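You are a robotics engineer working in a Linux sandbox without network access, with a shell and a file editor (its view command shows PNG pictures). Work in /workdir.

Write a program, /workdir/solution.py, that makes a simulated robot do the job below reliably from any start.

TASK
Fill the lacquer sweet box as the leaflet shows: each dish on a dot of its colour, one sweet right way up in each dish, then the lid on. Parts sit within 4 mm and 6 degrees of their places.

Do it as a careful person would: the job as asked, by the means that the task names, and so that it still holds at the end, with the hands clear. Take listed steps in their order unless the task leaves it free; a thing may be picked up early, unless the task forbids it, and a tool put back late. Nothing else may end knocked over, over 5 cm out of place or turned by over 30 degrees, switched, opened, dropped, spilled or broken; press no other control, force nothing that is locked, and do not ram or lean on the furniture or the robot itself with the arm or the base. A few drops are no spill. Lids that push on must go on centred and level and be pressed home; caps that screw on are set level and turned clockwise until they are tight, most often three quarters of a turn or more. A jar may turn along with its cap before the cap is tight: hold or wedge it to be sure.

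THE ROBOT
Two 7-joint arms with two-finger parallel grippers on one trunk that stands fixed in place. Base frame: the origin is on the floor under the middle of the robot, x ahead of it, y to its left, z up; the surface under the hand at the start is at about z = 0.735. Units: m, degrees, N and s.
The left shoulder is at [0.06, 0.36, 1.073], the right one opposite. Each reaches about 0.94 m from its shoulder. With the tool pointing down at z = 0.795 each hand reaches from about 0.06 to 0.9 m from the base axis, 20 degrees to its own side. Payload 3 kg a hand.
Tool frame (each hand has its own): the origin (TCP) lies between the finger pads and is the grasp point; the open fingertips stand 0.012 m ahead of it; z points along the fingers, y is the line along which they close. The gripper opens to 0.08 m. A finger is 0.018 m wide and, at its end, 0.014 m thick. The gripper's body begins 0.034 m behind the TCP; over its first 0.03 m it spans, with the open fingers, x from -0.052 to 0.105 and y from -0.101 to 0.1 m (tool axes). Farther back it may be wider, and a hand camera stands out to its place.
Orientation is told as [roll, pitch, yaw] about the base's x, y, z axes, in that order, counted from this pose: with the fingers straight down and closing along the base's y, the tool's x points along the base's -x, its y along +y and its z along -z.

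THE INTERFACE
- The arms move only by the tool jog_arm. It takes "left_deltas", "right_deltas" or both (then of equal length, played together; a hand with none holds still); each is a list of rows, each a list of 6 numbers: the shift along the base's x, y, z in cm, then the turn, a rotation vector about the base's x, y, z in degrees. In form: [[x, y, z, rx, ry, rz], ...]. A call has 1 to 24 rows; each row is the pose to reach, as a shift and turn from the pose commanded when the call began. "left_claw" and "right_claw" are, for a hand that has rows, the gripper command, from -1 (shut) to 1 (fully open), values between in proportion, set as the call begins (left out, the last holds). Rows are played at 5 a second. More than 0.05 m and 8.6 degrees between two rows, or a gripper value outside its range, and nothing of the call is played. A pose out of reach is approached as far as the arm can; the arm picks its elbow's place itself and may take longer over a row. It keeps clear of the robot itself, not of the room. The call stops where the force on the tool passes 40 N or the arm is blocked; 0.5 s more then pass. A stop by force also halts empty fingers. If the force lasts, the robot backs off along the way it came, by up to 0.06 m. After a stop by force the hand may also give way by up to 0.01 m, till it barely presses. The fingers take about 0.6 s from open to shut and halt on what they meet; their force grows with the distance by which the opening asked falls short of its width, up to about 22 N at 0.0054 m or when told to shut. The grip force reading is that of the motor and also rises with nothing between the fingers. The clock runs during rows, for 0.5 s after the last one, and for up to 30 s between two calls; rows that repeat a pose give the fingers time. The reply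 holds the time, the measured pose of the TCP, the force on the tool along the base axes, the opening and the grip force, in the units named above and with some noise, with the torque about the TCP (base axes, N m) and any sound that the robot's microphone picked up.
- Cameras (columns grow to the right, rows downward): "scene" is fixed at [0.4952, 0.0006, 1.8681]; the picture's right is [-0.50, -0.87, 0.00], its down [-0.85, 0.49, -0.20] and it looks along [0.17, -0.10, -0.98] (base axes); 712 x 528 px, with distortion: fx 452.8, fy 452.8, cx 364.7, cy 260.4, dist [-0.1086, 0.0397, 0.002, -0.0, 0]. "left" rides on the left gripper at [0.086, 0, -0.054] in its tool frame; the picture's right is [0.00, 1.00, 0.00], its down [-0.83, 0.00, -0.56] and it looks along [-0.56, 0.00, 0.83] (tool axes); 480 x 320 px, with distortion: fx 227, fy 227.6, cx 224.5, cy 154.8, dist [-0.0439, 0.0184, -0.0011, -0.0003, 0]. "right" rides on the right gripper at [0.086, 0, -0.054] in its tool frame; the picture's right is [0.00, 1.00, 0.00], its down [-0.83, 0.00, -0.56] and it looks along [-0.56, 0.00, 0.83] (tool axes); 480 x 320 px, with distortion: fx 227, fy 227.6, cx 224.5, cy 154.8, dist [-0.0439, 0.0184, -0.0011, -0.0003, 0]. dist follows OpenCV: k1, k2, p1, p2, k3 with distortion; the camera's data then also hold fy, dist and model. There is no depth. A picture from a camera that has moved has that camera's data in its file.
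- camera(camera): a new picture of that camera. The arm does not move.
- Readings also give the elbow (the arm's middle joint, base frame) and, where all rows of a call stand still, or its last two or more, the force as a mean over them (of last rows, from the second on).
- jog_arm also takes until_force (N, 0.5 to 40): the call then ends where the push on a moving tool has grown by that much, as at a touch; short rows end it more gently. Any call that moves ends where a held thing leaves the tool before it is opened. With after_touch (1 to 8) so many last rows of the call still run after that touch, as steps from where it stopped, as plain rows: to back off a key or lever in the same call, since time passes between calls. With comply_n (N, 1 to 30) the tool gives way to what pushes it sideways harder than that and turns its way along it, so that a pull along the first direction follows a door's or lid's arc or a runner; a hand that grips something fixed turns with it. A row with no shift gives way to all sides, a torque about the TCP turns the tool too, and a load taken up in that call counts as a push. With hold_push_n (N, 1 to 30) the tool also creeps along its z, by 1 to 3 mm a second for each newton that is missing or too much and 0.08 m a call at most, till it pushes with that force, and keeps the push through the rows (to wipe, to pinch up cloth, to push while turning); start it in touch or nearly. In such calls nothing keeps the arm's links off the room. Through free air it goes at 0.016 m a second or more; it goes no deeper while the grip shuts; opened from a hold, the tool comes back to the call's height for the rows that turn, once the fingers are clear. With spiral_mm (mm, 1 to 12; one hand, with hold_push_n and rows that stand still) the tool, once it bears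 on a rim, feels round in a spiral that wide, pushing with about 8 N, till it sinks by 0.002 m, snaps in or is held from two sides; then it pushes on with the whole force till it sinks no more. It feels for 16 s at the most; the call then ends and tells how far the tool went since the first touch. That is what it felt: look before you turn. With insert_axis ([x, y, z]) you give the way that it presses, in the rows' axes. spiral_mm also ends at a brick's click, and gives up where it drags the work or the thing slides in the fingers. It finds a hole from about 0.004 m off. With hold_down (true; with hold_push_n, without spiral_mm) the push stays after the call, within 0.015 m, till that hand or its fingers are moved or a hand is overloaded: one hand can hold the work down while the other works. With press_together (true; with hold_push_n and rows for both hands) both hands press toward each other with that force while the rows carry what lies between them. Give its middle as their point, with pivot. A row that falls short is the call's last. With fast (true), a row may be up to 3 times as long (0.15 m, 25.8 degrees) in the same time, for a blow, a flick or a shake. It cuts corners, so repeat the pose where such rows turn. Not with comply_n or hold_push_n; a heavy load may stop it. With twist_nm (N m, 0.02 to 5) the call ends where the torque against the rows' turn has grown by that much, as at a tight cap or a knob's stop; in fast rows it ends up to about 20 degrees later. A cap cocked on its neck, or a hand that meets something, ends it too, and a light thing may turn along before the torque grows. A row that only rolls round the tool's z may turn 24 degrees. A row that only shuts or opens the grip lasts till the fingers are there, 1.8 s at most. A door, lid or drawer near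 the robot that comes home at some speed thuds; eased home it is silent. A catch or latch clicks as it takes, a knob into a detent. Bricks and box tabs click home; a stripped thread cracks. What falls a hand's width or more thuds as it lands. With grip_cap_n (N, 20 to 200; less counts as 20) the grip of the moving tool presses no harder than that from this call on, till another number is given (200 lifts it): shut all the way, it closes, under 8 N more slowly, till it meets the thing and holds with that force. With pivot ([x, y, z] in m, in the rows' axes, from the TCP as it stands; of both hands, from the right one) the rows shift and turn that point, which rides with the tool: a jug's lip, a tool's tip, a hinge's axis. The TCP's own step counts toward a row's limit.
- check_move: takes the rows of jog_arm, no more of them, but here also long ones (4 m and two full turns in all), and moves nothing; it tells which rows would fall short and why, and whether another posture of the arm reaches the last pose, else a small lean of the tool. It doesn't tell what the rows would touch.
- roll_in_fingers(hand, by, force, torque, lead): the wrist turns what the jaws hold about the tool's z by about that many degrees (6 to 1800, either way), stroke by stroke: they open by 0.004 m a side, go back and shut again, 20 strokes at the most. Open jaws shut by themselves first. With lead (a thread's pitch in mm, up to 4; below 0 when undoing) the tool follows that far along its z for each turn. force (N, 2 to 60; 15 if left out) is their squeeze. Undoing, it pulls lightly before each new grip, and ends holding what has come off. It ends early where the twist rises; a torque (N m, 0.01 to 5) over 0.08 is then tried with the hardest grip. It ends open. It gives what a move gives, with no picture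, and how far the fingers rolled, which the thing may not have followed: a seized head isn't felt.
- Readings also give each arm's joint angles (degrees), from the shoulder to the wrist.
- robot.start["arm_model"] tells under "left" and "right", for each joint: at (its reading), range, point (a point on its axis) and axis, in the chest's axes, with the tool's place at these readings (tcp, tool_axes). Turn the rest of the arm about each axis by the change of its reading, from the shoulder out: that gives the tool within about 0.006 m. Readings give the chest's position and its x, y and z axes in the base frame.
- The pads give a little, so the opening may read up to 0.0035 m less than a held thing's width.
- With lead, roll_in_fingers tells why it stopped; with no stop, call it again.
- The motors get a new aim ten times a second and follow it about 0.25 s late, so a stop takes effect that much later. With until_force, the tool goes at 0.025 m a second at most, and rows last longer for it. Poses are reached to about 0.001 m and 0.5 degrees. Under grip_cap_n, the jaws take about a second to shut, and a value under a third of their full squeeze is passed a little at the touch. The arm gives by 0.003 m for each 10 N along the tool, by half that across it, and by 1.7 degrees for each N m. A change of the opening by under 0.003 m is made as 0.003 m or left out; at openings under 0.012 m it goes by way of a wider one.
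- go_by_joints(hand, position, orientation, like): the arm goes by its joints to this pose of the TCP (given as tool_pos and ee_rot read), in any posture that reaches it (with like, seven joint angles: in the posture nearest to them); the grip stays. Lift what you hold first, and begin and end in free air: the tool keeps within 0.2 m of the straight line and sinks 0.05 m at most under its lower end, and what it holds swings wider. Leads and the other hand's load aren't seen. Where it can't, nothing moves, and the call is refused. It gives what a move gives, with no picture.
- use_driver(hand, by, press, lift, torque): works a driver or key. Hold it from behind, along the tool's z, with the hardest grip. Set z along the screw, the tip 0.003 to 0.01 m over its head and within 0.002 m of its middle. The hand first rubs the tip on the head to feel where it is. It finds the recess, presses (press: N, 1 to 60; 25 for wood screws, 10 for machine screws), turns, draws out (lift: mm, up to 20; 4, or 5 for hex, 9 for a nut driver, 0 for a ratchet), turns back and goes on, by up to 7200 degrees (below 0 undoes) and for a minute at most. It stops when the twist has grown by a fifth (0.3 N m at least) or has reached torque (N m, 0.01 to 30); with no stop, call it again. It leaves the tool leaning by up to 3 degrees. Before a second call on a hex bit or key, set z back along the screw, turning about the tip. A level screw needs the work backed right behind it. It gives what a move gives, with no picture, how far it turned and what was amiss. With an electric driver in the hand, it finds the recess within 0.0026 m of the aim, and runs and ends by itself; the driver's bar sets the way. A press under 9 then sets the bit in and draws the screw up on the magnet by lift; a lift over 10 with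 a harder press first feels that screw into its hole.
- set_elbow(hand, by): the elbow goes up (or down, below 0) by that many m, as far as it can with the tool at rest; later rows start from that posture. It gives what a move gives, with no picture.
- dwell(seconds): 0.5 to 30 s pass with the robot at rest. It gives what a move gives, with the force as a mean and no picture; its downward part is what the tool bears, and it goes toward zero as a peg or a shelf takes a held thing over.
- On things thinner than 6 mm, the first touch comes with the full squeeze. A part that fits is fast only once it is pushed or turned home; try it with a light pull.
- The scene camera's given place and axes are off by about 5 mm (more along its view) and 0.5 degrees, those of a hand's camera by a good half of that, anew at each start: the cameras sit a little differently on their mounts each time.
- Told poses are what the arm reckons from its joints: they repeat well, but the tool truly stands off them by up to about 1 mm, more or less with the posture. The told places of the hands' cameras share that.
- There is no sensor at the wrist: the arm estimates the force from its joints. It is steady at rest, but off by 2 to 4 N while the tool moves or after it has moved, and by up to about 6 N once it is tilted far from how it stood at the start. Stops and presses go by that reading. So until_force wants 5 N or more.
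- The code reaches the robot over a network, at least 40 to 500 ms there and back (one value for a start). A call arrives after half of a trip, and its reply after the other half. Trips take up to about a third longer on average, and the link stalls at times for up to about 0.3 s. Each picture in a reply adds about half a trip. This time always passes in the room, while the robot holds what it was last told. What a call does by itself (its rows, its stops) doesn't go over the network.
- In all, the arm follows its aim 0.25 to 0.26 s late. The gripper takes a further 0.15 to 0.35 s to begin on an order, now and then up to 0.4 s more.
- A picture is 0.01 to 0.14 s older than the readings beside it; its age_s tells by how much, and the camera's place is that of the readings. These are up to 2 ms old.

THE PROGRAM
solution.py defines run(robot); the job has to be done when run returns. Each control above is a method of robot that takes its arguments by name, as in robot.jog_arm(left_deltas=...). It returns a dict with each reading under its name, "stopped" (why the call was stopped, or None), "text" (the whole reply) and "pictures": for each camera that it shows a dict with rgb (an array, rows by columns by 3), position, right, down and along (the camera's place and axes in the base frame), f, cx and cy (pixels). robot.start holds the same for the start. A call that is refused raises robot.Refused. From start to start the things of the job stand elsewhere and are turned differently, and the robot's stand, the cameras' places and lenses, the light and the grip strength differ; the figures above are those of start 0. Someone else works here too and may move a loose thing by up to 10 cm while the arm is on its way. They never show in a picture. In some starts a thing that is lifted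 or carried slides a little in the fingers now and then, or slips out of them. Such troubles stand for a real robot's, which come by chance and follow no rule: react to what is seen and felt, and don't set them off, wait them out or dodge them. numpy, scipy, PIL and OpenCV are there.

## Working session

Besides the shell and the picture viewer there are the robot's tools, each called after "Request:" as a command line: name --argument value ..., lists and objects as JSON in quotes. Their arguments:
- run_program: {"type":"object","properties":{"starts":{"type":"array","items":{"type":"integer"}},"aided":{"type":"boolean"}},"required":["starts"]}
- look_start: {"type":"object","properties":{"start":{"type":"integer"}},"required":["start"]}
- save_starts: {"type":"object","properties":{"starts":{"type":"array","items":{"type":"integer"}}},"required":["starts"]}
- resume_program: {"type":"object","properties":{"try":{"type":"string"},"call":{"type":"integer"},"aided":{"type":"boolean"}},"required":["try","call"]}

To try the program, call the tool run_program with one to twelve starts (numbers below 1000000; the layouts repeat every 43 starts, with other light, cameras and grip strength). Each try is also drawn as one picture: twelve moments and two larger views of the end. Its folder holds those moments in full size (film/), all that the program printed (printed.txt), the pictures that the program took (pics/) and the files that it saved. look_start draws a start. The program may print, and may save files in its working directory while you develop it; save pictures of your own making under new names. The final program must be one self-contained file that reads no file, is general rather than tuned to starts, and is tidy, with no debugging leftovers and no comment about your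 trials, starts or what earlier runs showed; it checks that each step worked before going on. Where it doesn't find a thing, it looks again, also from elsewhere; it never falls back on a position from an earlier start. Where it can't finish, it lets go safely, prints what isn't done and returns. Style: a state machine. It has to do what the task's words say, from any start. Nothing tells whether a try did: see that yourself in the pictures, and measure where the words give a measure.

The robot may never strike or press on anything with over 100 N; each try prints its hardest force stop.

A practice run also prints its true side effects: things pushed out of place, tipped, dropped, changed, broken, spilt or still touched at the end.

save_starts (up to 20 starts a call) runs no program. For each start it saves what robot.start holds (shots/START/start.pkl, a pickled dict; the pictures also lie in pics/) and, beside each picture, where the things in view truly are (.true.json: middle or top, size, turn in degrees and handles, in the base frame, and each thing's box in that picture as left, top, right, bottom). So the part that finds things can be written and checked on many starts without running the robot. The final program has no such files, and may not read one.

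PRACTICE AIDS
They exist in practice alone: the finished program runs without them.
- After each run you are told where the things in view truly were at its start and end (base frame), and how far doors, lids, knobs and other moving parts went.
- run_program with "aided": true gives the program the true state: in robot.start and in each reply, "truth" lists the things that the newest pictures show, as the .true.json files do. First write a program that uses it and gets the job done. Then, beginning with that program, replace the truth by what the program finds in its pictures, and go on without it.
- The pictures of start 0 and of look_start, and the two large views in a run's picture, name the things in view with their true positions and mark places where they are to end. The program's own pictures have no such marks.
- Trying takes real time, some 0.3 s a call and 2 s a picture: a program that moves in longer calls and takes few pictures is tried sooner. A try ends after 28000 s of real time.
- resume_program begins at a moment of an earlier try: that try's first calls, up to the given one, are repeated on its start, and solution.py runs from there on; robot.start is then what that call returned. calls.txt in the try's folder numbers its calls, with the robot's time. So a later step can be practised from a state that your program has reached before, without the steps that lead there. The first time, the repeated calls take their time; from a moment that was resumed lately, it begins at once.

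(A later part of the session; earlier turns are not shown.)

View /workdir/runs/004_start11/pics/000_scene.png

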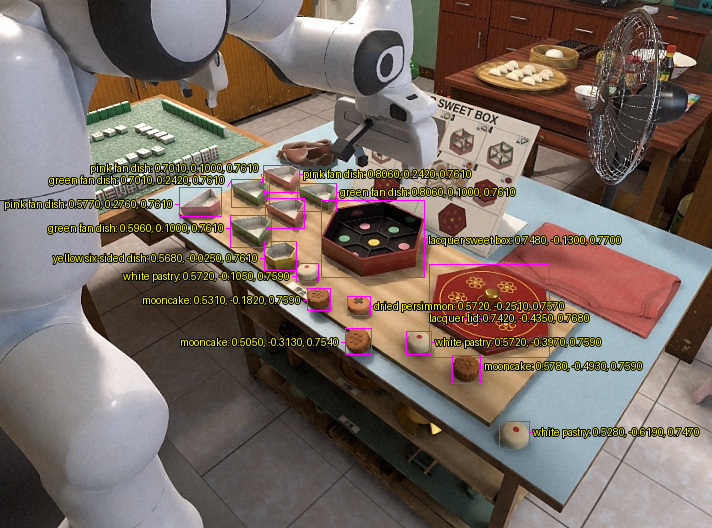

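```bash
cd /workdir; cat > /tmp/stats.py <<'E'
import json,pickle, numpy as np
import matplotlib
E
python3 -c "import matplotlib; print(matplotlib.__version__)"
python3 -c "
import json,pickle
for i in range(45):
    T={}
    for c in ['scene','left','right']:
        for t in json.load(open(f'shots/{i}/pics/000_{c}.true.json'))['things']:
            T[(t['name'],tuple(t['centre']))]=t
    s=pickle.load(open(f'shots/{i}/start.pkl','rb'))
    g=lambda n:[t for k,t in T.items() if n in k[0]]
    b=g('board');x=g('lacquer sweet box');l=g('lid')
    sw=g('mooncake')+g('pastry')+g('persim')
    import numpy as np
    P=np.array([t['centre'] for t in sw]);D=np.array([t['centre'] for t in g('dish')])
    print(i,len(T),'B',[t['centre'][:2]+[t['yaw']] for t in b],'X',[t['centre'][:2]+[t['yaw']] for t in x],'L',[t['centre'][:2]+[t['yaw']] for t in l],'tilts',[t['tilt'] for t in sw if t['tilt']],[(t['tilt'],t['centre'][2]) for t in g('dish') if t['tilt'] or t['centre'][2]!=0.761],'sy',P[:,1].min(),P[:,1].max(),'dy',D[:,1].min(),D[:,1].max(),'dx',D[:,0].min(),D[:,0].max())
"
```

```text
0 16 B [[0.74, -0.18, -90.0]] X [] L [[0.792, -0.485, -90.0]] tilts [31] [] sy -0.669 0.055 dy -0.075 0.23 dx 0.618 0.856
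1 16 B [[0.64, -0.13, -90.0]] X [] L [[0.692, -0.435, -90.0]] tilts [26, 26, 27, 22] [] sy -0.591 -0.108 dy -0.025 0.3 dx 0.518 0.756
2 16 B [[0.64, -0.28, -90.0]] X [] L [[0.692, -0.585, -90.0]] tilts [21] [] sy -0.761 -0.26 dy -0.175 0.092 dx 0.518 0.756
3 16 B [[0.74, -0.13, -90.0]] X [] L [[0.792, -0.435, -90.0]] tilts [25] [] sy -0.6 -0.17 dy -0.086 0.242 dx 0.58 0.856
4 16 B [[0.74, -0.23, -90.0]] X [] L [[0.792, -0.535, -90.0]] tilts [25] [] sy -0.611 -0.205 dy -0.125 0.142 dx 0.618 0.856
5 16 B [[0.74, -0.18, -90.0]] X [] L [[0.792, -0.485, -90.0]] tilts [36, 26] [] sy -0.625 -0.155 dy -0.075 0.24 dx 0.618 0.856
6 16 B [[0.69, -0.18, -90.0]] X [] L [[0.742, -0.485, -90.0]] tilts [24, 22, 30] [] sy -0.658 -0.173 dy -0.075 0.262 dx 0.568 0.806
7 16 B [[0.64, -0.18, -90.0]] X [] L [[0.692, -0.485, -90.0]] tilts [32, 26] [] sy -0.616 -0.148 dy -0.075 0.192 dx 0.518 0.756
8 16 B [[0.69, -0.23, -90.0]] X [] L [[0.742, -0.535, -90.0]] tilts [22, 30] [] sy -0.693 -0.039 dy -0.125 0.157 dx 0.568 0.823
9 16 B [[0.69, -0.23, -90.0]] X [] L [[0.742, -0.535, -90.0]] tilts [23, 31] [] sy -0.688 -0.217 dy -0.125 0.157 dx 0.568 0.806
10 16 B [[0.74, -0.13, -90.0]] X [] L [[0.792, -0.435, -90.0]] tilts [20, 26, 28, 35] [] sy -0.566 -0.001 dy -0.019 0.242 dx 0.643 0.856
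11 16 B [] X [[0.748, -0.13, -90.0]] L [[0.742, -0.435, -90.0]] tilts [22] [] sy -0.619 -0.105 dy -0.025 0.276 dx 0.568 0.806
12 16 B [[0.74, -0.13, -90.0]] X [] L [[0.792, -0.435, -90.0]] tilts [24, 33, 23, 25] [] sy -0.593 0.148 dy -0.025 0.278 dx 0.618 0.856
13 16 B [[0.64, -0.13, -90.0]] X [] L [[0.692, -0.435, -90.0]] tilts [23, 21] [] sy -0.589 -0.114 dy -0.025 0.242 dx 0.518 0.756
14 16 B [[0.74, -0.23, -90.0]] X [] L [[0.792, -0.535, -90.0]] tilts [19, 39, 27] [] sy -0.686 -0.205 dy -0.125 0.149 dx 0.609 0.87
15 16 B [[0.64, -0.28, -90.0]] X [] L [[0.692, -0.585, -90.0]] tilts [20, 25, 35] [] sy -0.765 -0.255 dy -0.175 0.1 dx 0.518 0.756
16 16 B [[0.64, -0.08, -90.0]] X [] L [[0.692, -0.385, -90.0]] tilts [24, 36, 43] [] sy -0.564 0.1 dy 0.025 0.292 dx 0.518 0.756
17 16 B [[0.64, -0.28, -90.0]] X [] L [[0.692, -0.585, -90.0]] tilts [41, 26] [] sy -0.775 -0.06 dy -0.173 0.092 dx 0.5 0.756
18 16 B [[0.64, -0.13, -90.0]] X [] L [[0.692, -0.435, -90.0]] tilts [21, 23, 36] [] sy -0.612 -0.115 dy -0.025 0.261 dx 0.518 0.766
19 16 B [] X [[0.648, -0.08, -90.0]] L [[0.642, -0.385, -90.0]] tilts [23, 43] [] sy -0.574 -0.055 dy 0.02 0.292 dx 0.488 0.706
20 16 B [[0.74, -0.23, -90.0]] X [] L [[0.792, -0.535, -90.0]] tilts [31, 30] [] sy -0.711 -0.205 dy -0.125 0.174 dx 0.618 0.87
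21 16 B [[0.74, -0.23, -90.0]] X [] L [[0.792, -0.535, -90.0]] tilts [22, 26] [] sy -0.711 -0.019 dy -0.136 0.182 dx 0.588 0.856
22 16 B [[0.64, -0.13, -90.0]] X [] L [[0.692, -0.435, -90.0]] tilts [20, 38] [] sy -0.631 -0.13 dy -0.025 0.314 dx 0.518 0.756
23 16 B [[0.69, -0.23, -90.0]] X [] L [[0.742, -0.535, -90.0]] tilts [] [] sy -0.711 -0.205 dy -0.136 0.174 dx 0.562 0.806
24 16 B [] X [] L [[0.792, -0.485, -90.0]] tilts [22, 21, 25] [] sy -0.647 -0.158 dy -0.075 0.192 dx 0.618 0.856
25 16 B [[0.64, -0.23, -90.0]] X [] L [[0.709, -0.558, 88.0]] tilts [27] [] sy -0.723 -0.205 dy -0.125 0.198 dx 0.518 0.756
26 16 B [[0.64, -0.13, -90.0]] X [] L [[0.692, -0.435, -90.0]] tilts [20, 23, 22] [] sy -0.619 -0.155 dy -0.061 0.242 dx 0.503 0.756
27 16 B [] X [] L [[0.792, -0.435, -90.0]] tilts [25, 35] [] sy -0.629 -0.105 dy -0.024 0.257 dx 0.593 0.875
28 16 B [[0.74, -0.18, -90.0]] X [] L [[0.792, -0.485, -90.0]] tilts [25, 20, 26, 26, 27] [] sy -0.645 -0.217 dy -0.075 0.228 dx 0.616 0.856
29 16 B [[0.64, -0.23, -90.0]] X [] L [[0.692, -0.535, -90.0]] tilts [22] [] sy -0.708 -0.209 dy -0.125 0.142 dx 0.518 0.756
30 16 B [[0.69, -0.23, -90.0]] X [] L [[0.742, -0.535, -90.0]] tilts [20, 22] [] sy -0.727 -0.205 dy -0.125 0.142 dx 0.568 0.806
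31 16 B [[0.74, -0.13, -90.0]] X [] L [[0.792, -0.435, -90.0]] tilts [24] [] sy -0.541 -0.105 dy -0.025 0.312 dx 0.618 0.856
32 16 B [[0.69, -0.18, -90.0]] X [] L [[0.742, -0.485, -90.0]] tilts [23, 23, 25] [] sy -0.687 -0.119 dy -0.08 0.237 dx 0.574 0.806
33 16 B [] X [[0.698, -0.13, -90.0]] L [[0.692, -0.435, -90.0]] tilts [20, 22, 26, 41] [] sy -0.61 -0.146 dy -0.02 0.242 dx 0.488 0.756
34 16 B [] X [[0.698, -0.23, -90.0]] L [[0.692, -0.535, -90.0]] tilts [28, 28] [] sy -0.645 0.058 dy -0.125 0.2 dx 0.518 0.756
35 16 B [[0.64, -0.13, -90.0]] X [] L [[0.692, -0.435, -90.0]] tilts [26, 21, 29, 24] [] sy -0.633 0.2 dy -0.037 0.242 dx 0.539 0.756
36 16 B [[0.74, -0.13, -90.0]] X [] L [[0.792, -0.435, -90.0]] tilts [27, 22] [] sy -0.546 -0.163 dy -0.025 0.271 dx 0.618 0.856
37 16 B [[0.69, -0.28, -90.0]] X [] L [[0.742, -0.585, -90.0]] tilts [22, 20] [] sy -0.688 -0.255 dy -0.175 0.092 dx 0.568 0.806
38 16 B [[0.64, -0.18, -90.0]] X [] L [[0.692, -0.485, -90.0]] tilts [28, 24, 27] [] sy -0.611 -0.14 dy -0.069 0.227 dx 0.527 0.756
39 16 B [[0.74, -0.23, -90.0]] X [] L [[0.792, -0.535, -90.0]] tilts [23] [] sy -0.731 -0.197 dy -0.125 0.167 dx 0.618 0.872
40 16 B [] X [] L [[0.792, -0.435, -90.0]] tilts [23] [] sy -0.62 -0.105 dy -0.025 0.302 dx 0.618 0.856
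41 16 B [[0.64, -0.08, -90.0]] X [] L [[0.692, -0.385, -90.0]] tilts [28, 30] [] sy -0.579 0.235 dy 0.025 0.36 dx 0.518 0.756
42 16 B [] X [[0.698, -0.13, -90.0]] L [[0.692, -0.435, -90.0]] tilts [36] [] sy -0.568 -0.117 dy -0.029 0.269 dx 0.528 0.764
43 16 B [[0.74, -0.18, -90.0]] X [] L [[0.792, -0.485, -90.0]] tilts [31] [] sy -0.669 0.055 dy -0.075 0.23 dx 0.618 0.856
44 16 B [[0.64, -0.13, -90.0]] X [] L [[0.692, -0.435, -90.0]] tilts [26, 26, 27, 22] [] sy -0.591 -0.108 dy -0.025 0.3 dx 0.518 0.756Traceback (most recent call last):
  File "<string>", line 1, in <module>
    import matplotlib; print(matplotlib.__version__)
    ^^^^^^^^^^^^^^^^^
ModuleNotFoundError: No module named 'matplotlib'
```

```bash
mkdir -p /workdir/dev; cd /workdir; cat > dev/base.py <<'E'
import numpy as np, cv2, json, pickle
from scipy.spatial.transform import Rotation as Rot
R0 = np.diag([-1.0, 1.0, -1.0])
def rz(d): return Rot.from_euler('z', d, degrees=True).as_matrix()
def ry(d): return Rot.from_euler('y', d, degrees=True).as_matrix()
def rx(d): return Rot.from_euler('x', d, degrees=True).as_matrix()
def ori(yaw, lean=0.0):
    # lean>0: fingers point away from the camera side
    return rz(yaw) @ ry(-lean) @ R0
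class Rig:
    def __init__(s, robot):
        s.r = robot; s.last = robot.start; s.n = 0; s.log=[]
    def pose(s, h):
        return np.array(s.last[h+'_tool_pos']), Rot.from_euler('xyz', s.last[h+'_ee_rot'], degrees=True).as_matrix() @ R0
    def note(s, rep):
        for k,v in rep.items():
            s.last = {**s.last, k: v}
        return rep
    def move(s, h, p, R=None, step=0.04, rstep=8.0, claw=None, hold=0, **kw):
        while True:
            p0, Ra = s.pose(h)
            R = Ra if R is None else R
            d = np.array(p) - p0; rv = Rot.from_matrix(R @ Ra.T).as_rotvec(degrees=True)
            n = max(1, int(np.ceil(max(np.linalg.norm(d)/step, np.linalg.norm(rv)/rstep))))
            m = min(n, 24-hold)
            rows = [list(map(float, np.r_[d*100*i/n, rv*i/n])) for i in range(1, m+1)]
            rows += [rows[-1]]*hold
            a = {h+'_deltas': rows, **kw}
            if claw is not None: a[h+'_claw'] = claw
            rep = s.note(s.r.jog_arm(**a))
            if rep['stopped']: print('STOP', rep['stopped'])
            if m == n or rep['stopped']: return rep
    def grip(s, h, opening, n=5, **kw):
        rep = s.note(s.r.jog_arm(**{h+'_deltas': [[0]*6]*n, h+'_claw': float(np.clip(opening/0.04-1,-1,1))}, **kw))
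        print('grip', opening, '->', rep[h+'_opening'], rep[h+'_finger_force'], rep[h+'_ft_force'], rep['stopped'])
        return rep
    def snap(s, cam, tag=''):
        rep = s.r.camera(camera=cam)
        s.log.append(dict(tag=tag, cam=cam, pic=rep['pictures'][cam], truth=rep.get('truth'), state={k:v for k,v in s.last.items() if k not in ('pictures','truth','text','arm_model')}))
        pickle.dump(s.log, open('log.pkl','wb'))
        return rep
    def say(s, h, tag=''):
        L=s.last; print(tag, h, L[h+'_tool_pos'], L[h+'_ee_rot'], 'F', L[h+'_ft_force'], 'op', L[h+'_opening'], L[h+'_finger_force'], 'q', L[h+'_joint angles'], 't', L['clock'])
def things(rep):
    t = rep['truth']
    return t['things'] if isinstance(t, dict) else t
E
cat > dev/e1.py <<'E'
def run(robot):
    g = Rig(robot)
    print(type(robot.start['truth']), str(robot.start['truth'])[:600])
    bx = np.array([0.698,-0.13])
    rep = g.move('left', [0.45,0.45,1.05], ori(0))
    print(rep.keys(), rep['text'], rep['pictures'].keys())
    rep = g.move('right', [bx[0]+0.02,bx[1],0.95], ori(0,25)); g.say('right')
    rep = g.snap('right','leaf'); print(rep.keys(), rep['text'])
    for dy in (-0.1,0,0.1):
        g.move('right', [bx[0]+0.1,bx[1]+dy,0.97], ori(0,25)); g.say('right'); g.snap('right','leaf')
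        g.move('right', [bx[0]+0.1,bx[1]+dy,0.91], ori(0,15)); g.say('right'); g.snap('right','leaf')
    g.move('right', [bx[0]+0.0,bx[1],0.90], ori(0,0)); g.say('right'); g.snap('right','box')
    g.move('right', [bx[0]+0.0,bx[1],0.83], ori(0,0)); g.say('right'); g.snap('right','box')
    g.move('right', [bx[0]+0.02,bx[1],0.88], ori(0,-30)); g.say('right'); g.snap('right','box')
    g.move('right', [0.553,0.121,0.83], ori(0,0)); g.say('right'); g.snap('right','dish')
    g.move('right', [0.52,-0.025,0.82], ori(0,0)); g.say('right'); g.snap('right','dish')
    g.move('right', [0.52,-0.28,0.82], ori(0,0)); g.say('right'); g.snap('right','sweet')
    g.move('right', [0.692,-0.435,0.86], ori(0,0)); g.say('right'); g.snap('right','lid')
    g.grip('right', 0.0); g.snap('right','shut'); g.snap('scene')
    print(robot.check_move(right_deltas=[[30,0,0,0,0,0]])['text'])
    print(robot.check_move(right_deltas=[[3,0,0,0,0,0]]))
E
cat dev/base.py dev/e1.py > solution.py
```

```text
(no output)
```

Request:
run_program --starts '[1]' --aided true

```text
start 1: the program ran to its end; ended at 44 s after 34 calls; force stops 0; side effects: none; picture: runs/005_start1/film.png
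truly, at the start (base frame, m): pink fan dish middle [0.756, 0.242, 0.761], turned -90.0 degrees; mooncake middle [0.522, -0.324, 0.759], turned -90.0 degrees; green fan dish middle [0.756, 0.054, 0.761], turned -12.0 degrees; white pastry middle [0.456, -0.273, 0.754], turned 85.0 degrees; pink fan dish middle [0.651, 0.1, 0.761], turned -90.0 degrees; mooncake middle [0.531, -0.591, 0.755], turned -178.0 degrees; green fan dish middle [0.651, 0.242, 0.761], turned -90.0 degrees; white pastry middle [0.483, -0.108, 0.759], turned 132.0 degrees; pink fan dish middle [0.552, 0.3, 0.761], turned -114.0 degrees; mooncake middle [0.459, -0.183, 0.755], turned 113.0 degrees; green fan dish middle [0.553, 0.121, 0.761], turned -87.0 degrees; white pastry middle [0.451, -0.442, 0.753], turned -104.0 degrees; yellow six-sided dish middle [0.518, -0.025, 0.761], turned -90.0 degrees; dried persimmon middle [0.522, -0.251, 0.757], turned -90.0 degrees; lacquer lid middle [0.692, -0.435, 0.768], turned -90.0 degrees; sweet box board middle [0.64, -0.13, 0.741], turned -90.0 degrees
truly, at the end (base frame, m): pink fan dish middle [0.756, 0.242, 0.761], turned -90.0 degrees; mooncake middle [0.522, -0.324, 0.759], turned -90.0 degrees; green fan dish middle [0.756, 0.054, 0.761], turned -12.0 degrees; white pastry middle [0.456, -0.273, 0.754], turned 85.0 degrees; pink fan dish middle [0.651, 0.1, 0.761], turned -90.0 degrees; mooncake middle [0.531, -0.591, 0.755], turned -178.0 degrees; green fan dish middle [0.651, 0.242, 0.761], turned -90.0 degrees; white pastry middle [0.483, -0.108, 0.759], turned 132.0 degrees; pink fan dish middle [0.552, 0.3, 0.761], turned -114.0 degrees; mooncake middle [0.459, -0.183, 0.755], turned 113.0 degrees; green fan dish middle [0.553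, 0.121, 0.761], turned -87.0 degrees; white pastry middle [0.451, -0.442, 0.753], turned -104.0 degrees; yellow six-sided dish middle [0.518, -0.025, 0.761], turned -90.0 degrees; dried persimmon middle [0.522, -0.251, 0.757], turned -90.0 degrees; lacquer lid middle [0.692, -0.435, 0.768], turned -90.0 degrees; red t-shirt middle [0.955, -0.53, 0.741], its own corners (two of the hem, then the upper outer ends) [[0.831, -0.364, 0.737], [0.831, -0.697, 0.737], [0.934, -0.599, 0.74], [0.939, -0.462, 0.74]], the middle of its top edge [0.855, -0.53, 0.741], 51% lying open
2, 0.761], 'size': [0.11, 0.065, 0.028], 'yaw': -90.0, 'tilt': 0, 'foot_top_z': [0.747, 0.775]}, {'name': 'mooncake', 'centre': [0.522, -0.324, 0.759], 'size': [0.042, 0.042, 0.024], 'yaw': -90.0, 'tilt': 0, 'foot_top_z': [0.747, 0.771]}, {'name': 'green fan dish', 'centre': [0.756, 0.054, 0.761], 'size': [0.11, 0.065, 0.028], 'yaw': -12.0, 'tilt': 0, 'foot_top_z': [0.747, 0.775]}, {'name': 'white pastry', 'centre': [0.456, -0.273, 0.754], 'size': [0.045, 0.045, 0.025], 'yaw': 85.0, 'tilt': 27, 'foot_top_z': [0.732, 0.776]}, {'name': 'pink fan dish', 'centre': [0.651, 0.1, 0.761], 'size': [0.11, 0.065, 0.028], 'yaw': -90.0, 'tilt': 0, 'foot_top_z': [0.747, 0.775]}, {'name': 'mooncake', 'centre': [0.531, -0.591, 0.755], 'size': [0.042, 0.042, 0.024], 'yaw': -178.0, 'tilt': 26, 'foot_top_z': [0.735, 0.776]}, {'name': 'green fan dish', 'centre': [0.651, 0.242, 0.761], 'size': [0.11, 0.065, 0.028], 'yaw': -90.0, 'tilt': 0, 'foot_top_z': [0.747, 0.775]}, {'name': 'white pastry', 'centre': [0.483, -0.108, 0.759], 'size': [0.045, 0.045, 0.025], 'yaw': 132.0, 'tilt': 0, 'foot_top_z': [0.747, 0.772]}, {'name': 'pink fan dish', 'centre': [0.552, 0.3, 0.761], 'size': [0.11, 0.065, 0.028], 'yaw': -114.0, 'tilt': 0,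 'foot_top_z': [0.747, 0.775]}, {'name': 'mooncake', 'centre': [0.459, -0.183, 0.755], 'size': [0.042, 0.042, 0.024], 'yaw': 113.0, 'tilt': 26, 'foot_top_z': [0.732, 0.778]}, {'name': 'green fan dish', 'centre': [0.553, 0.121, 0.761], 'size': [0.11, 0.065, 0.028], 'yaw': -87.0, 'tilt': 0, 'foot_top_z': [0.747, 0.775]}, {'name': 'white pastry', 'centre': [0.451, -0.442, 0.753], 'size': [0.045, 0.045, 0.025], 'yaw': -104.0, 'tilt': 22, 'foot_top_z': [0.731, 0.775]}, {'name': 'yellow six-sided dish', 'centre': [0.518, -0.025, 0.761], 'size': [0.071, 0.061, 0.028], 'yaw': -90.0, 'tilt': 0, 'foot_top_z': [0.747, 0.775]}, {'name': 'dried persimmon', 'centre': [0.522, -0.251, 0.757], 'size': [0.044, 0.044, 0.021], 'yaw': -90.0, 'tilt': 0, 'foot_top_z': [0.747, 0.768]}, {'name': 'lacquer lid', 'centre': [0.692, -0.435, 0.768], 'size': [0.253, 0.219, 0.043], 'yaw': -90.0, 'tilt': 0, 'foot_top_z': [0.747, 0.79]}, {'name': 'red t-shirt', 'centre': [0.955, -0.53, 0.741], 'corners': [[1.048, -0.693, 0.738], [1.051, -0.368, 0.744], [0.831, -0.364, 0.737], [0.831, -0.697, 0.737]], 'top_z': 0.754, 'own_corners': [[0.831, -0.364, 0.737], [0.831, -0.697, 0.737], [0.934, -0.599, 0.74], [0.939, -0.462, 0.74]], 'lies_open': 0.51, 'neck': [0.855, -0.53, 0.741]}], 'pictures': {}}
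```

```bash
cd /workdir; ls runs/005_start1 runs/005_start1/pics; cut -c1-700 runs/005_start1/printed.txt; cat runs/005_start1/calls.txt | cut -c1-200 | head
```

```text
runs/005_start1:
calls.txt
film
film.png
log.pkl
pics
printed.txt
solution.py

runs/005_start1/pics:
000_left.json
000_left.png
000_right.json
000_right.png
000_scene.json
000_scene.png
003_right.json
003_right.png
006_right.json
006_right.png
008_right.json
008_right.png
011_right.json
011_right.png
013_right.json
013_right.png
015_right.json
015_right.png
018_right.json
018_right.png
020_right.json
020_right.png
023_right.json
023_right.png
025_right.json
025_right.png
028_right.json
028_right.png
030_right.json
030_right.png
033_right.json
033_right.png
035_right.json
035_right.png
038_right.json
038_right.png
039_scene.json
039_scene.png
<class 'list'> [{'name': 'pink fan dish', 'centre': [0.756, 0.242, 0.761], 'size': [0.11, 0.065, 0.028], 'yaw': -90.0, 'tilt': 0, 'foot_top_z': [0.747, 0.775]}, {'name': 'mooncake', 'centre': [0.522, -0.324, 0.759], 'size': [0.042, 0.042, 0.024], 'yaw': -90.0, 'tilt': 0, 'foot_top_z': [0.747, 0.771]}, {'name': 'green fan dish', 'centre': [0.756, 0.054, 0.761], 'size': [0.11, 0.065, 0.028], 'yaw': -12.0, 'tilt': 0, 'foot_top_z': [0.747, 0.775]}, {'name': 'white pastry', 'centre': [0.456, -0.273, 0.754], 'size': [0.045, 0.045, 0.025], 'yaw': 85.0, 'tilt': 27, 'foot_top_z': [0.732, 0.776]}, {'name': 'pink fan d
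dict_keys(['stopped', 'text', 'clock', 'left_tool_pos', 'left_ee_rot', 'left_ft_force', 'left_ft_torque', 'left_opening', 'left_finger_force', 'left_joint angles', 'left_elbow', 'right_tool_pos', 'right_ee_rot', 'right_ft_force', 'right_ft_torque', 'right_opening', 'right_finger_force', 'right_joint angles', 'right_elbow', "left joints allow a turn about the tool's z of", 'chest position', 'chest axes', 'truth', 'pictures']) clock: 2.7
left_tool_pos: [0.4509, 0.4492, 1.0502]
left_ee_rot: [0.0, 0.0, 0.0]
left_ft_force: [-0.9, 0.1, 1.4]
left_ft_torque: [0.28, 0.0, -0.17]
left_opening: 0.0801
left_finger_force: 0.0
left_joint angles: [-2.1, -24.7, -10.3, 146.9, -5.1, 57.6, -8.8]
left_elbow: [0.0008, 0.3729, 1.394]
right_tool_pos: [0.5717, -0.2543, 1.0497]
right_ee_rot: [0.0, 0.0, 0.0]
right_ft_force: [-0.3, 0.5, 0.7]
right_ft_torque: [-0.12, -0.12, -0.16]
right_opening: 0.0801
right_finger_force: 0.1
right_joint angles: [6.7, -2.9, 4.9, 125.3, 0.3, 57.6, 11.5]
right_elbow: [0.1251, -0.3449, 1.393]
left joints allow a turn about the tool's z of: [240.0, -180.0]
chest position: [0.0, -0.0001, 1.0731]
chest axes: [[1.0, 0.0, 0.0], [0.0, 1.0, 0.0], [0.0, 0.0, 1.0]] dict_keys([])
 right [0.7179, -0.1294, 0.9499] [-0.1, -24.9, 0.1] F [0.6, 2.5, 0.3] op 0.0801 0.0 q [18.0, 25.2, 1.3, 110.2, -22.6, 22.5, 38.2] t 4.9
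dict_keys(['stopped', 'text', 'taken', 'truth', 'pictures']) taken
 right [0.7984, -0.23, 0.9705] [0.2, -24.9, 0.1] F [-0.6, 1.7, 1.5] op 0.0801 0.0 q [5.2, 31.4, 5.5, 97.6, -14.3, 27.1, 20.5] t 7.2
 right [0.7982, -0.2307, 0.91] [0.0, -15.2, -0.4] F [0.4, 1.2, -0.1] op 0.0801 0.2 q [4.5, 39.1, 6.8, 90.5, -11.6, 36.2, 18.1] t 9.1
 right [0.798, -0.1313, 0.9684] [-0.4, -25.0, 0.5] F [0.3, 1.7, -0.2] op 0.0801 0.0 q [15.4, 35.6, 2.9, 90.3, -17.7, 31.3, 30.3] t 11.9
 right [0.7982, -0.129, 0.9115] [0.2, -14.8, -0.1] F [0.9, 1.1, -0.5] op 0.0801 0.0 q [13.3, 43.6, 6.1, 81.9, -12.8, 41.1, 25.8] t 14.6
 right [0.798, -0.0304, 0.9694] [0.0, -25.2, -0.4] F [0.1, 1.9, 1.5] op 0.0801 0.1 q [24.2, 42.8, 1.5, 77.4, -19.0, 38.3, 38.2] t 16.6
 right [0.7971, -0.0298, 0.9107] [0.3, -14.8, 0.0] F [1.1, 0.1, -0.2] op 0.0801 0.0 q [21.5, 51.4, 5.4, 67.7, -13.5, 48.0, 32.2] t 18.7
 right [0.6981, -0.1295, 0.9] [-0.3, -0.3, 0.2] F [0.0, 1.3, -0.9] op 0.0801 0.0 q [12.1, 33.8, 9.0, 96.6, -7.0, 49.9, 23.9] t 21.0
 right [0.6984, -0.1301, 0.8296] [0.1, -0.1, -0.2] F [1.2, 1.4, 0.7] op 0.0801 0.1 q [12.6, 40.6, 8.1, 96.5, -7.7, 43.3, 24.6] t 23.1
 right [0.7185, -0.1297, 0.8799] [0.4, 30.1, 0.3] F [-0.1, 2.1, -1.2] op 0.0801 0.1 q [13.2, 72.1, 10.9, 29.2, -0.7, 107.6, 19.0] t 25.8
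 right [0.5533, 0.1202, 0.8304] [-0.4, 0.3, -0.1] F [0.3, 2.3, 0.9] op 0.0801 0.0 q [34.3, 42.8, 11.5, 93.0, -11.0, 45.8, 50.7] t 29.9
 right [0.5195, -0.0241, 0.8199] [0.0, 0.0, 0.0] F [-0.8, 1.6, -0.6] op 0.0801 0.0 q [24.6, 27.5, 11.0, 122.7, -10.0, 30.6, 43.1] t 33.0
 right [0.519, -0.2804, 0.8194] [0.2, -0.1, 0.1] F [-0.1, 1.2, 0.6] op 0.0801 0.1 q [1.3, 15.6, 7.6, 143.6, -5.2, 20.9, 13.4] t 36.0
 right [0.6924, -0.4346, 0.8604] [0.1, 0.2, 0.1] F [-0.3, 1.6, 0.3] op 0.0801 0.1 q [-12.2, 31.2, 5.7, 107.5, -4.3, 41.7, -4.1] t 38.6
grip 0.0 -> 0.0 19.4 [-0.4, 1.8, 1.0] None
right hand would fall short: row 1 (row 1: the arm is stretched; short by 0.129 m and 0.0 degrees; no clear posture reaches the last pose from here)
{'stopped': None, 'text': 'every row is in reach', 'every row is in reach': '', 'truth': [{'name': 'pink fan dish', 'centre': [0.756, 0.242, 0.761], 'size': [0.11, 0.065, 0.028], 'yaw': -90.0, 'tilt': 0, 'foot_top_z': [0.747, 0.775]}, {'name': 'mooncake', 'centre': [0.522, -0.324, 0.759], 'size': [0.042, 0.042, 0.024], 'yaw': -90.0, 'tilt': 0, 'foot_top_z': [0.747, 0.771]}, {'name': 'green fan dish', 'centre': [0.756, 0.054, 0.761], 'size': [0.11, 0.065, 0.028], 'yaw': -12.0, 'tilt': 0, 'foot_top_z': [0.747, 0.775]}, {'name': 'white pastry', 'centre': [0.456, -0.273, 0.754], 'size': [0.045, 0.045, 0.025], 'yaw': 85.0, 'tilt': 27, 'foot_top_z': [0.732, 0.776]}, {'name': 'pink fan dish', 'cent
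1 2.7 s jog_arm
2 4.9 s jog_arm
3 5.3 s camera
4 7.2 s jog_arm
5 7.5 s camera
6 9.1 s jog_arm
7 9.4 s camera
8 11.9 s jog_arm
9 12.3 s camera
10 14.6 s jog_arm
```

```bash
cd /workdir; cat > dev/sheet.py <<'E'
import sys, cv2, numpy as np
def sheet(files, out, cols=3, scale=1.0, rot=False):
    ims=[]
    for f in files:
        im=cv2.imread(f) if isinstance(f,str) else f
        if rot: im=im[::-1,::-1].copy()
        im=cv2.resize(im,(int(480*scale),int(320*scale)),interpolation=cv2.INTER_CUBIC)
        if isinstance(f,str): cv2.putText(im,f.split('/')[-1][:-4],(3,12),0,0.45,(0,255,255),1)
        ims.append(im)
    while len(ims)%cols: ims.append(ims[0]*0)
    cv2.imwrite(out,np.vstack([np.hstack(ims[i:i+cols]) for i in range(0,len(ims),cols)]))
if __name__=='__main__':
    sheet(sys.argv[5:], sys.argv[1], int(sys.argv[2]), float(sys.argv[3]), sys.argv[4]=='1')
E
P=runs/005_start1/pics; python3 dev/sheet.py /tmp/a.png 2 1.8 1 $P/{008,013,018,011}_right.png;  python3 dev/sheet.py /tmp/b.png 2 1.6 0 $P/{020,023,025,028,030,033,035,038}_right.png
```

```text
(no output)
```

View /tmp/a.png

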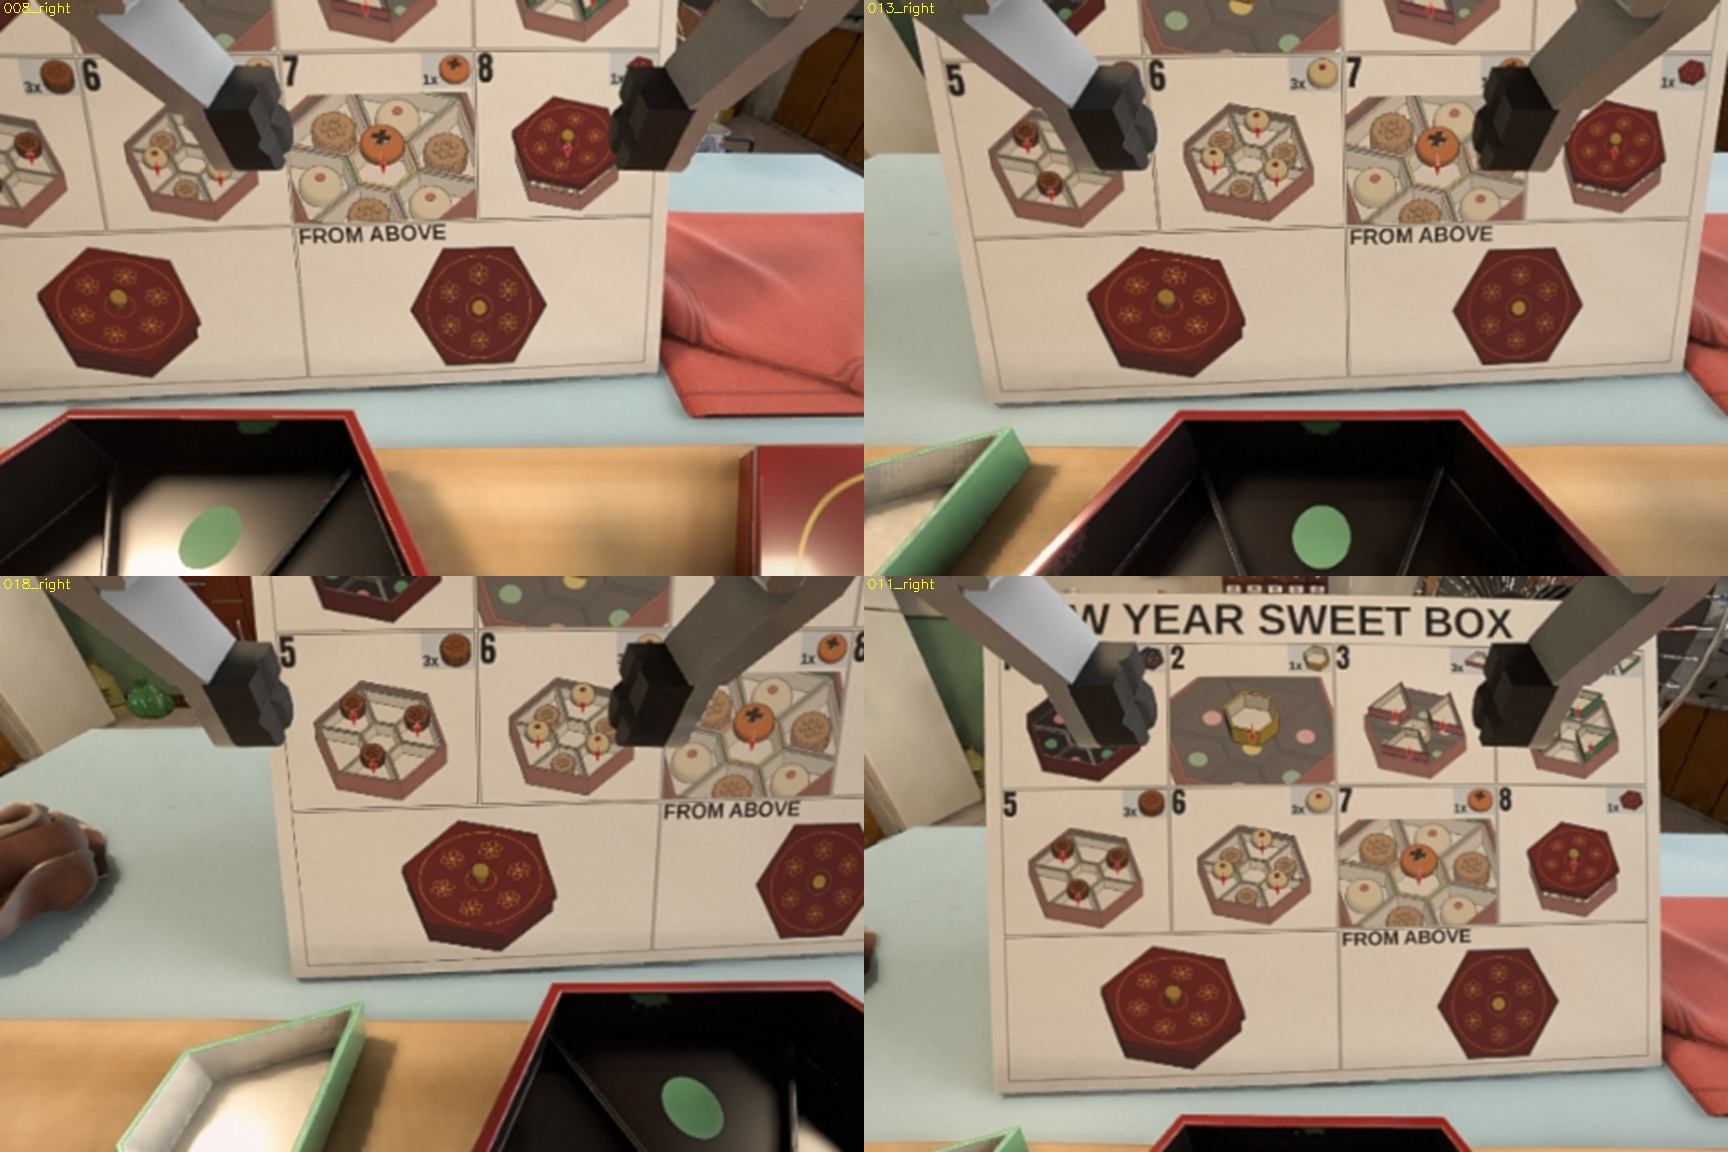

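View /tmp/b.png

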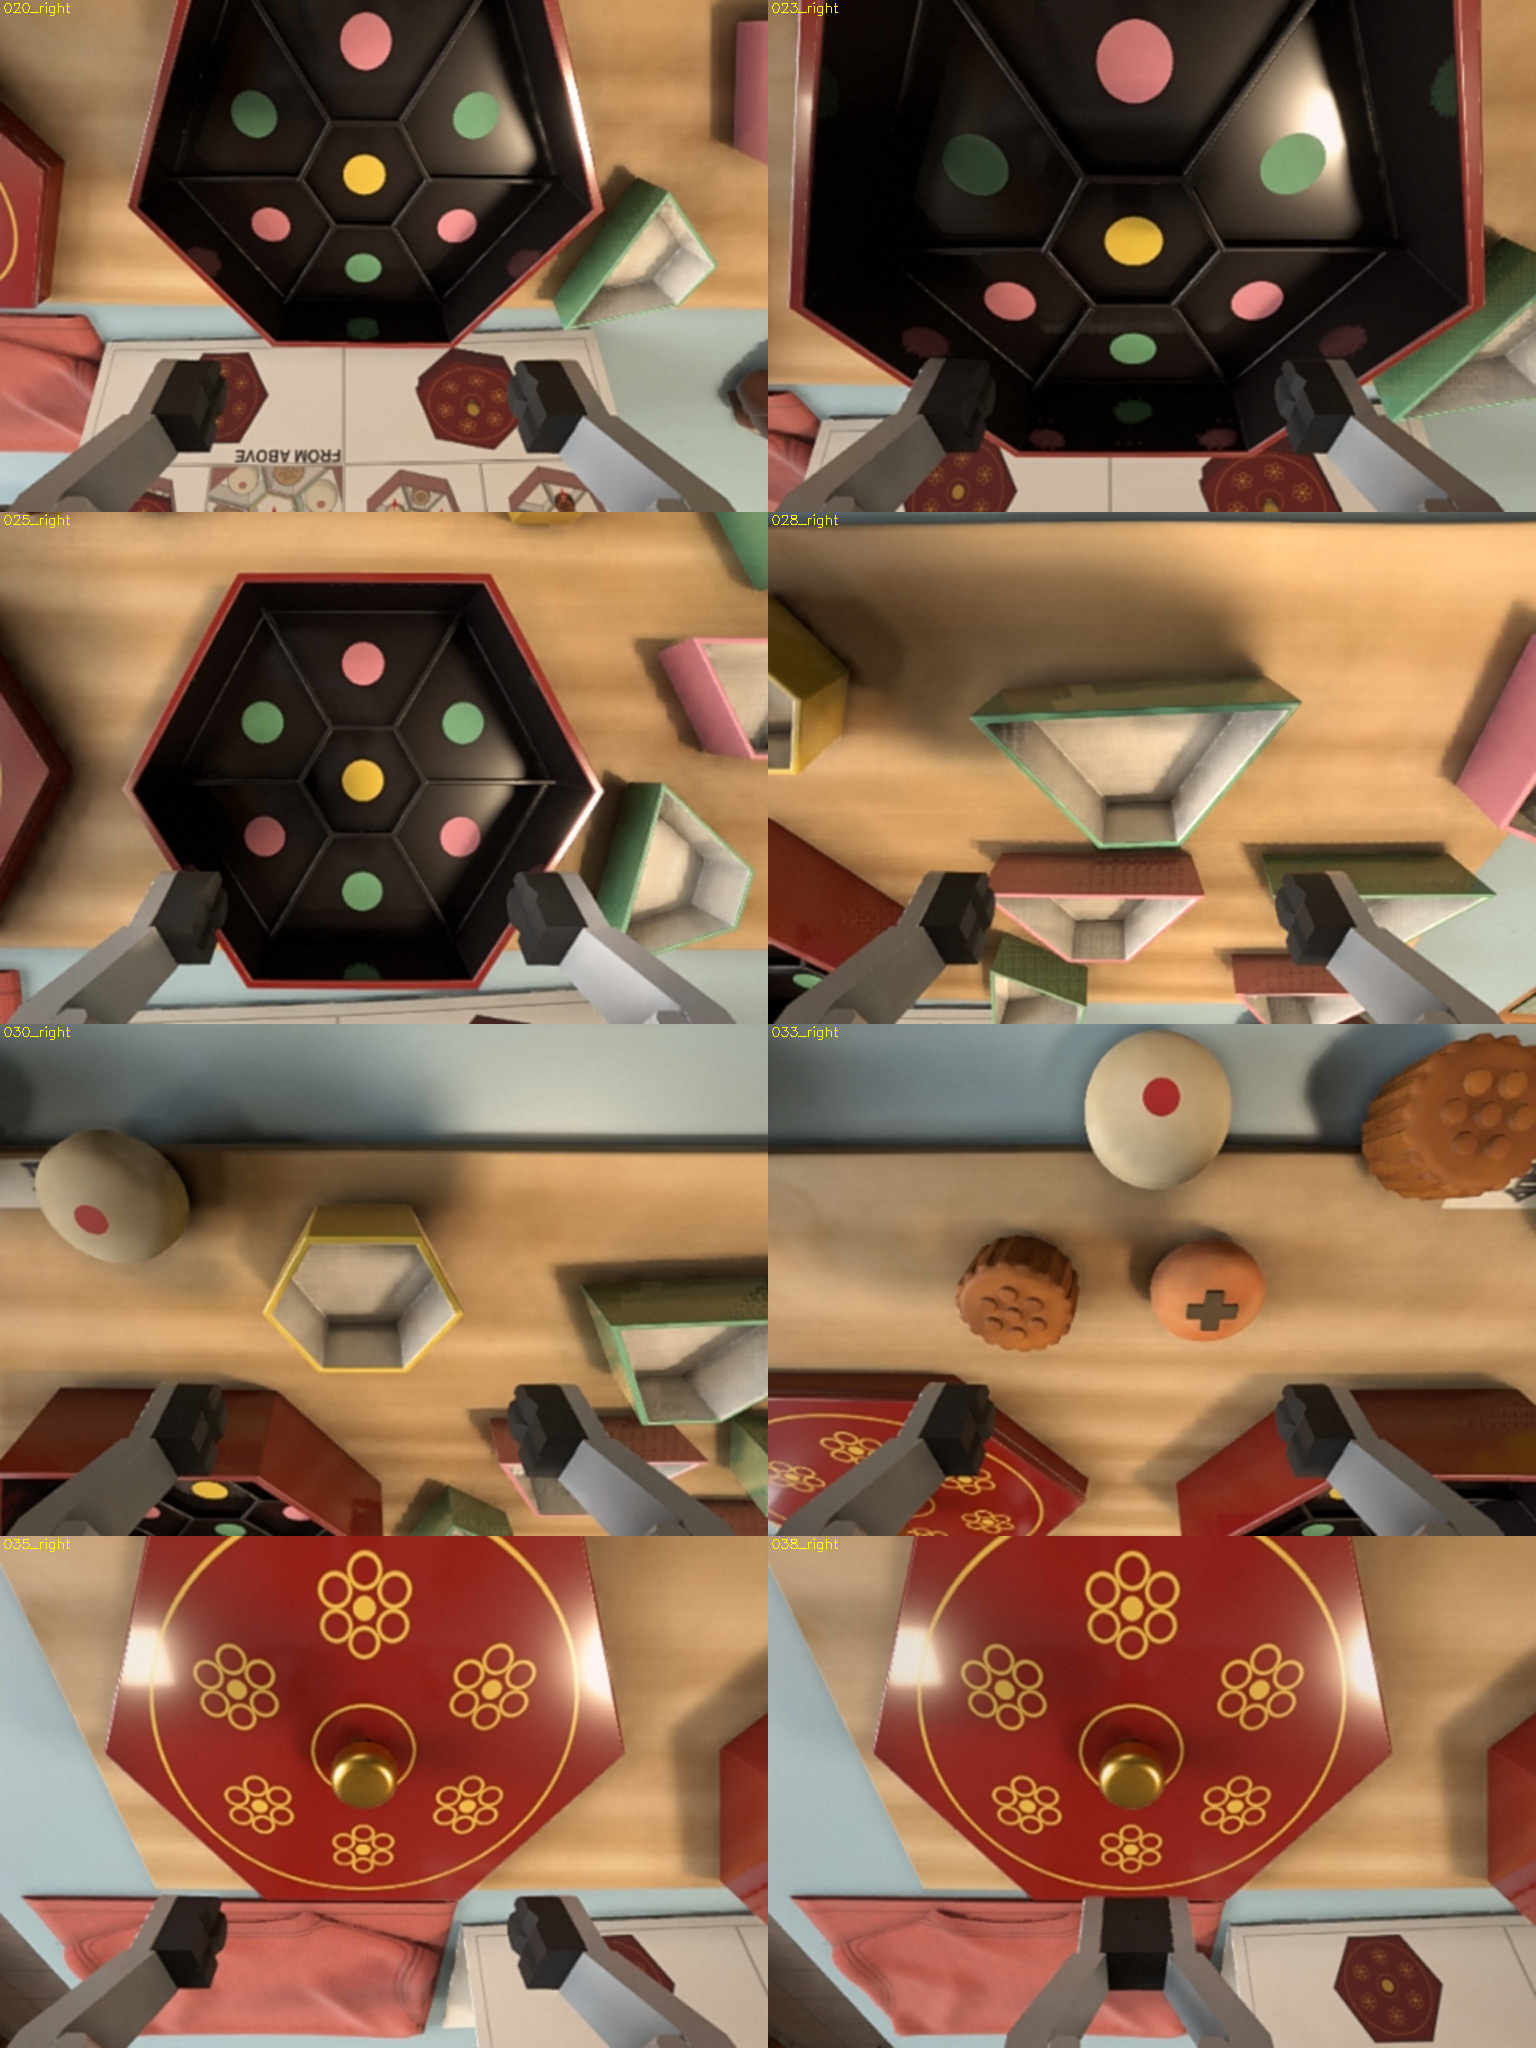

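```bash
cd /workdir; cat >> dev/base.py <<'E'
def find(g, name, near):
    T=[t for t in things(g.last) if name in t['name']]
    t=min(T,key=lambda t: np.hypot(t['centre'][0]-near[0],t['centre'][1]-near[1]))
    print('   truth',t['name'],t['centre'],t['yaw'],t['tilt'],t['size'])
    return t
E
cat > dev/e2.py <<'E'
def run(robot):
    g = Rig(robot)
    g.move('left', [0.45,0.45,1.05], ori(0))
    h='right'
    # heights
    g.move(h,[0.698,-0.13,0.85],ori(0),claw=-1)
    for p in ([0.698,-0.13],[0.698,-0.13+0.065],[0.698-0.066,-0.13],[0.698-0.1015,-0.13],[0.55,-0.45]):
        g.move(h,[p[0],p[1],0.83]); g.move(h,[p[0],p[1],0.815 if abs(p[0]-0.5965)<0.001 else 0.785])
        g.move(h,[p[0],p[1],0.75],step=0.004,until_force=5); g.say(h,'touch')
        g.move(h,[p[0],p[1],0.83])
    # inside grip
    g.move(h,[0.553,0.121,0.85],ori(93),claw=-0.5); g.say(h)
    g.move(h,[0.553,0.121,0.777],step=0.01,until_force=8); g.say(h,'in')
    g.snap(h,'in')
    for o in (0.026,0.030,0.034,0.038,0.045):
        g.grip(h,o)
    find(g,'green',[0.553,0.121])
    g.move(h,[0.553,0.121,0.83],step=0.02); g.say(h,'lift'); find(g,'green',[0.553,0.121]); g.snap(h,'lift'); g.snap('scene')
    g.move(h,[0.553,0.10,0.86],ori(60)); find(g,'green',[0.553,0.121])
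    g.move(h,[0.553,0.121,0.83],ori(93)); find(g,'green',[0.553,0.121])
    g.move(h,[0.553,0.121,0.778],step=0.01,until_force=8); g.say(h,'down'); g.grip(h,0.02)
    g.move(h,[0.553,0.121,0.85]); find(g,'green',[0.553,0.121])
    # pinch near wall
    g.move(h,[0.522,0.121,0.85],ori(93),claw=-0.5)
    g.move(h,[0.522,0.121,0.779],step=0.01,until_force=8); g.say(h,'in')
    g.grip(h,0.0);  find(g,'green',[0.553,0.121])
    g.move(h,[0.522,0.121,0.83],step=0.02); g.say(h,'lift'); find(g,'green',[0.553,0.121]); g.snap(h,'pinch'); g.snap('scene')
    g.move(h,[0.522,0.10,0.86],ori(60)); find(g,'green',[0.553,0.121])
    g.move(h,[0.522,0.121,0.83],ori(93)); find(g,'green',[0.553,0.121])
    g.move(h,[0.522,0.121,0.779],step=0.01,until_force=8); g.say(h,'down'); g.grip(h,0.02)
    g.move(h,[0.522,0.121,0.85]); find(g,'green',[0.553,0.121])
    # sweets
    for name,p,top in (('pastry',[0.483,-0.108],0.772),('persim',[0.522,-0.251],0.768),('moon',[0.522,-0.324],0.771)):
        g.move(h,[p[0],p[1],0.85],ori(90),claw=0.6)
        g.move(h,[p[0],p[1],0.747+0.012+0.008],step=0.01,until_force=8); g.say(h,name)
        for o in (0.048,0.044,0.040,0.036,0.0):
            g.grip(h,o)
        g.snap(h,name)
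        g.move(h,[p[0],p[1],0.80],step=0.02); g.say(h,'lift'); find(g,name,p); g.snap(h,name)
        g.move(h,[p[0],p[1],0.747+0.012+0.009],step=0.01,until_force=8); g.grip(h,0.064)
        g.move(h,[p[0],p[1],0.85]); find(g,name,p)
    g.snap(h)
E
cat dev/base.py dev/e2.py > solution.py
```

```text
(no output)
```

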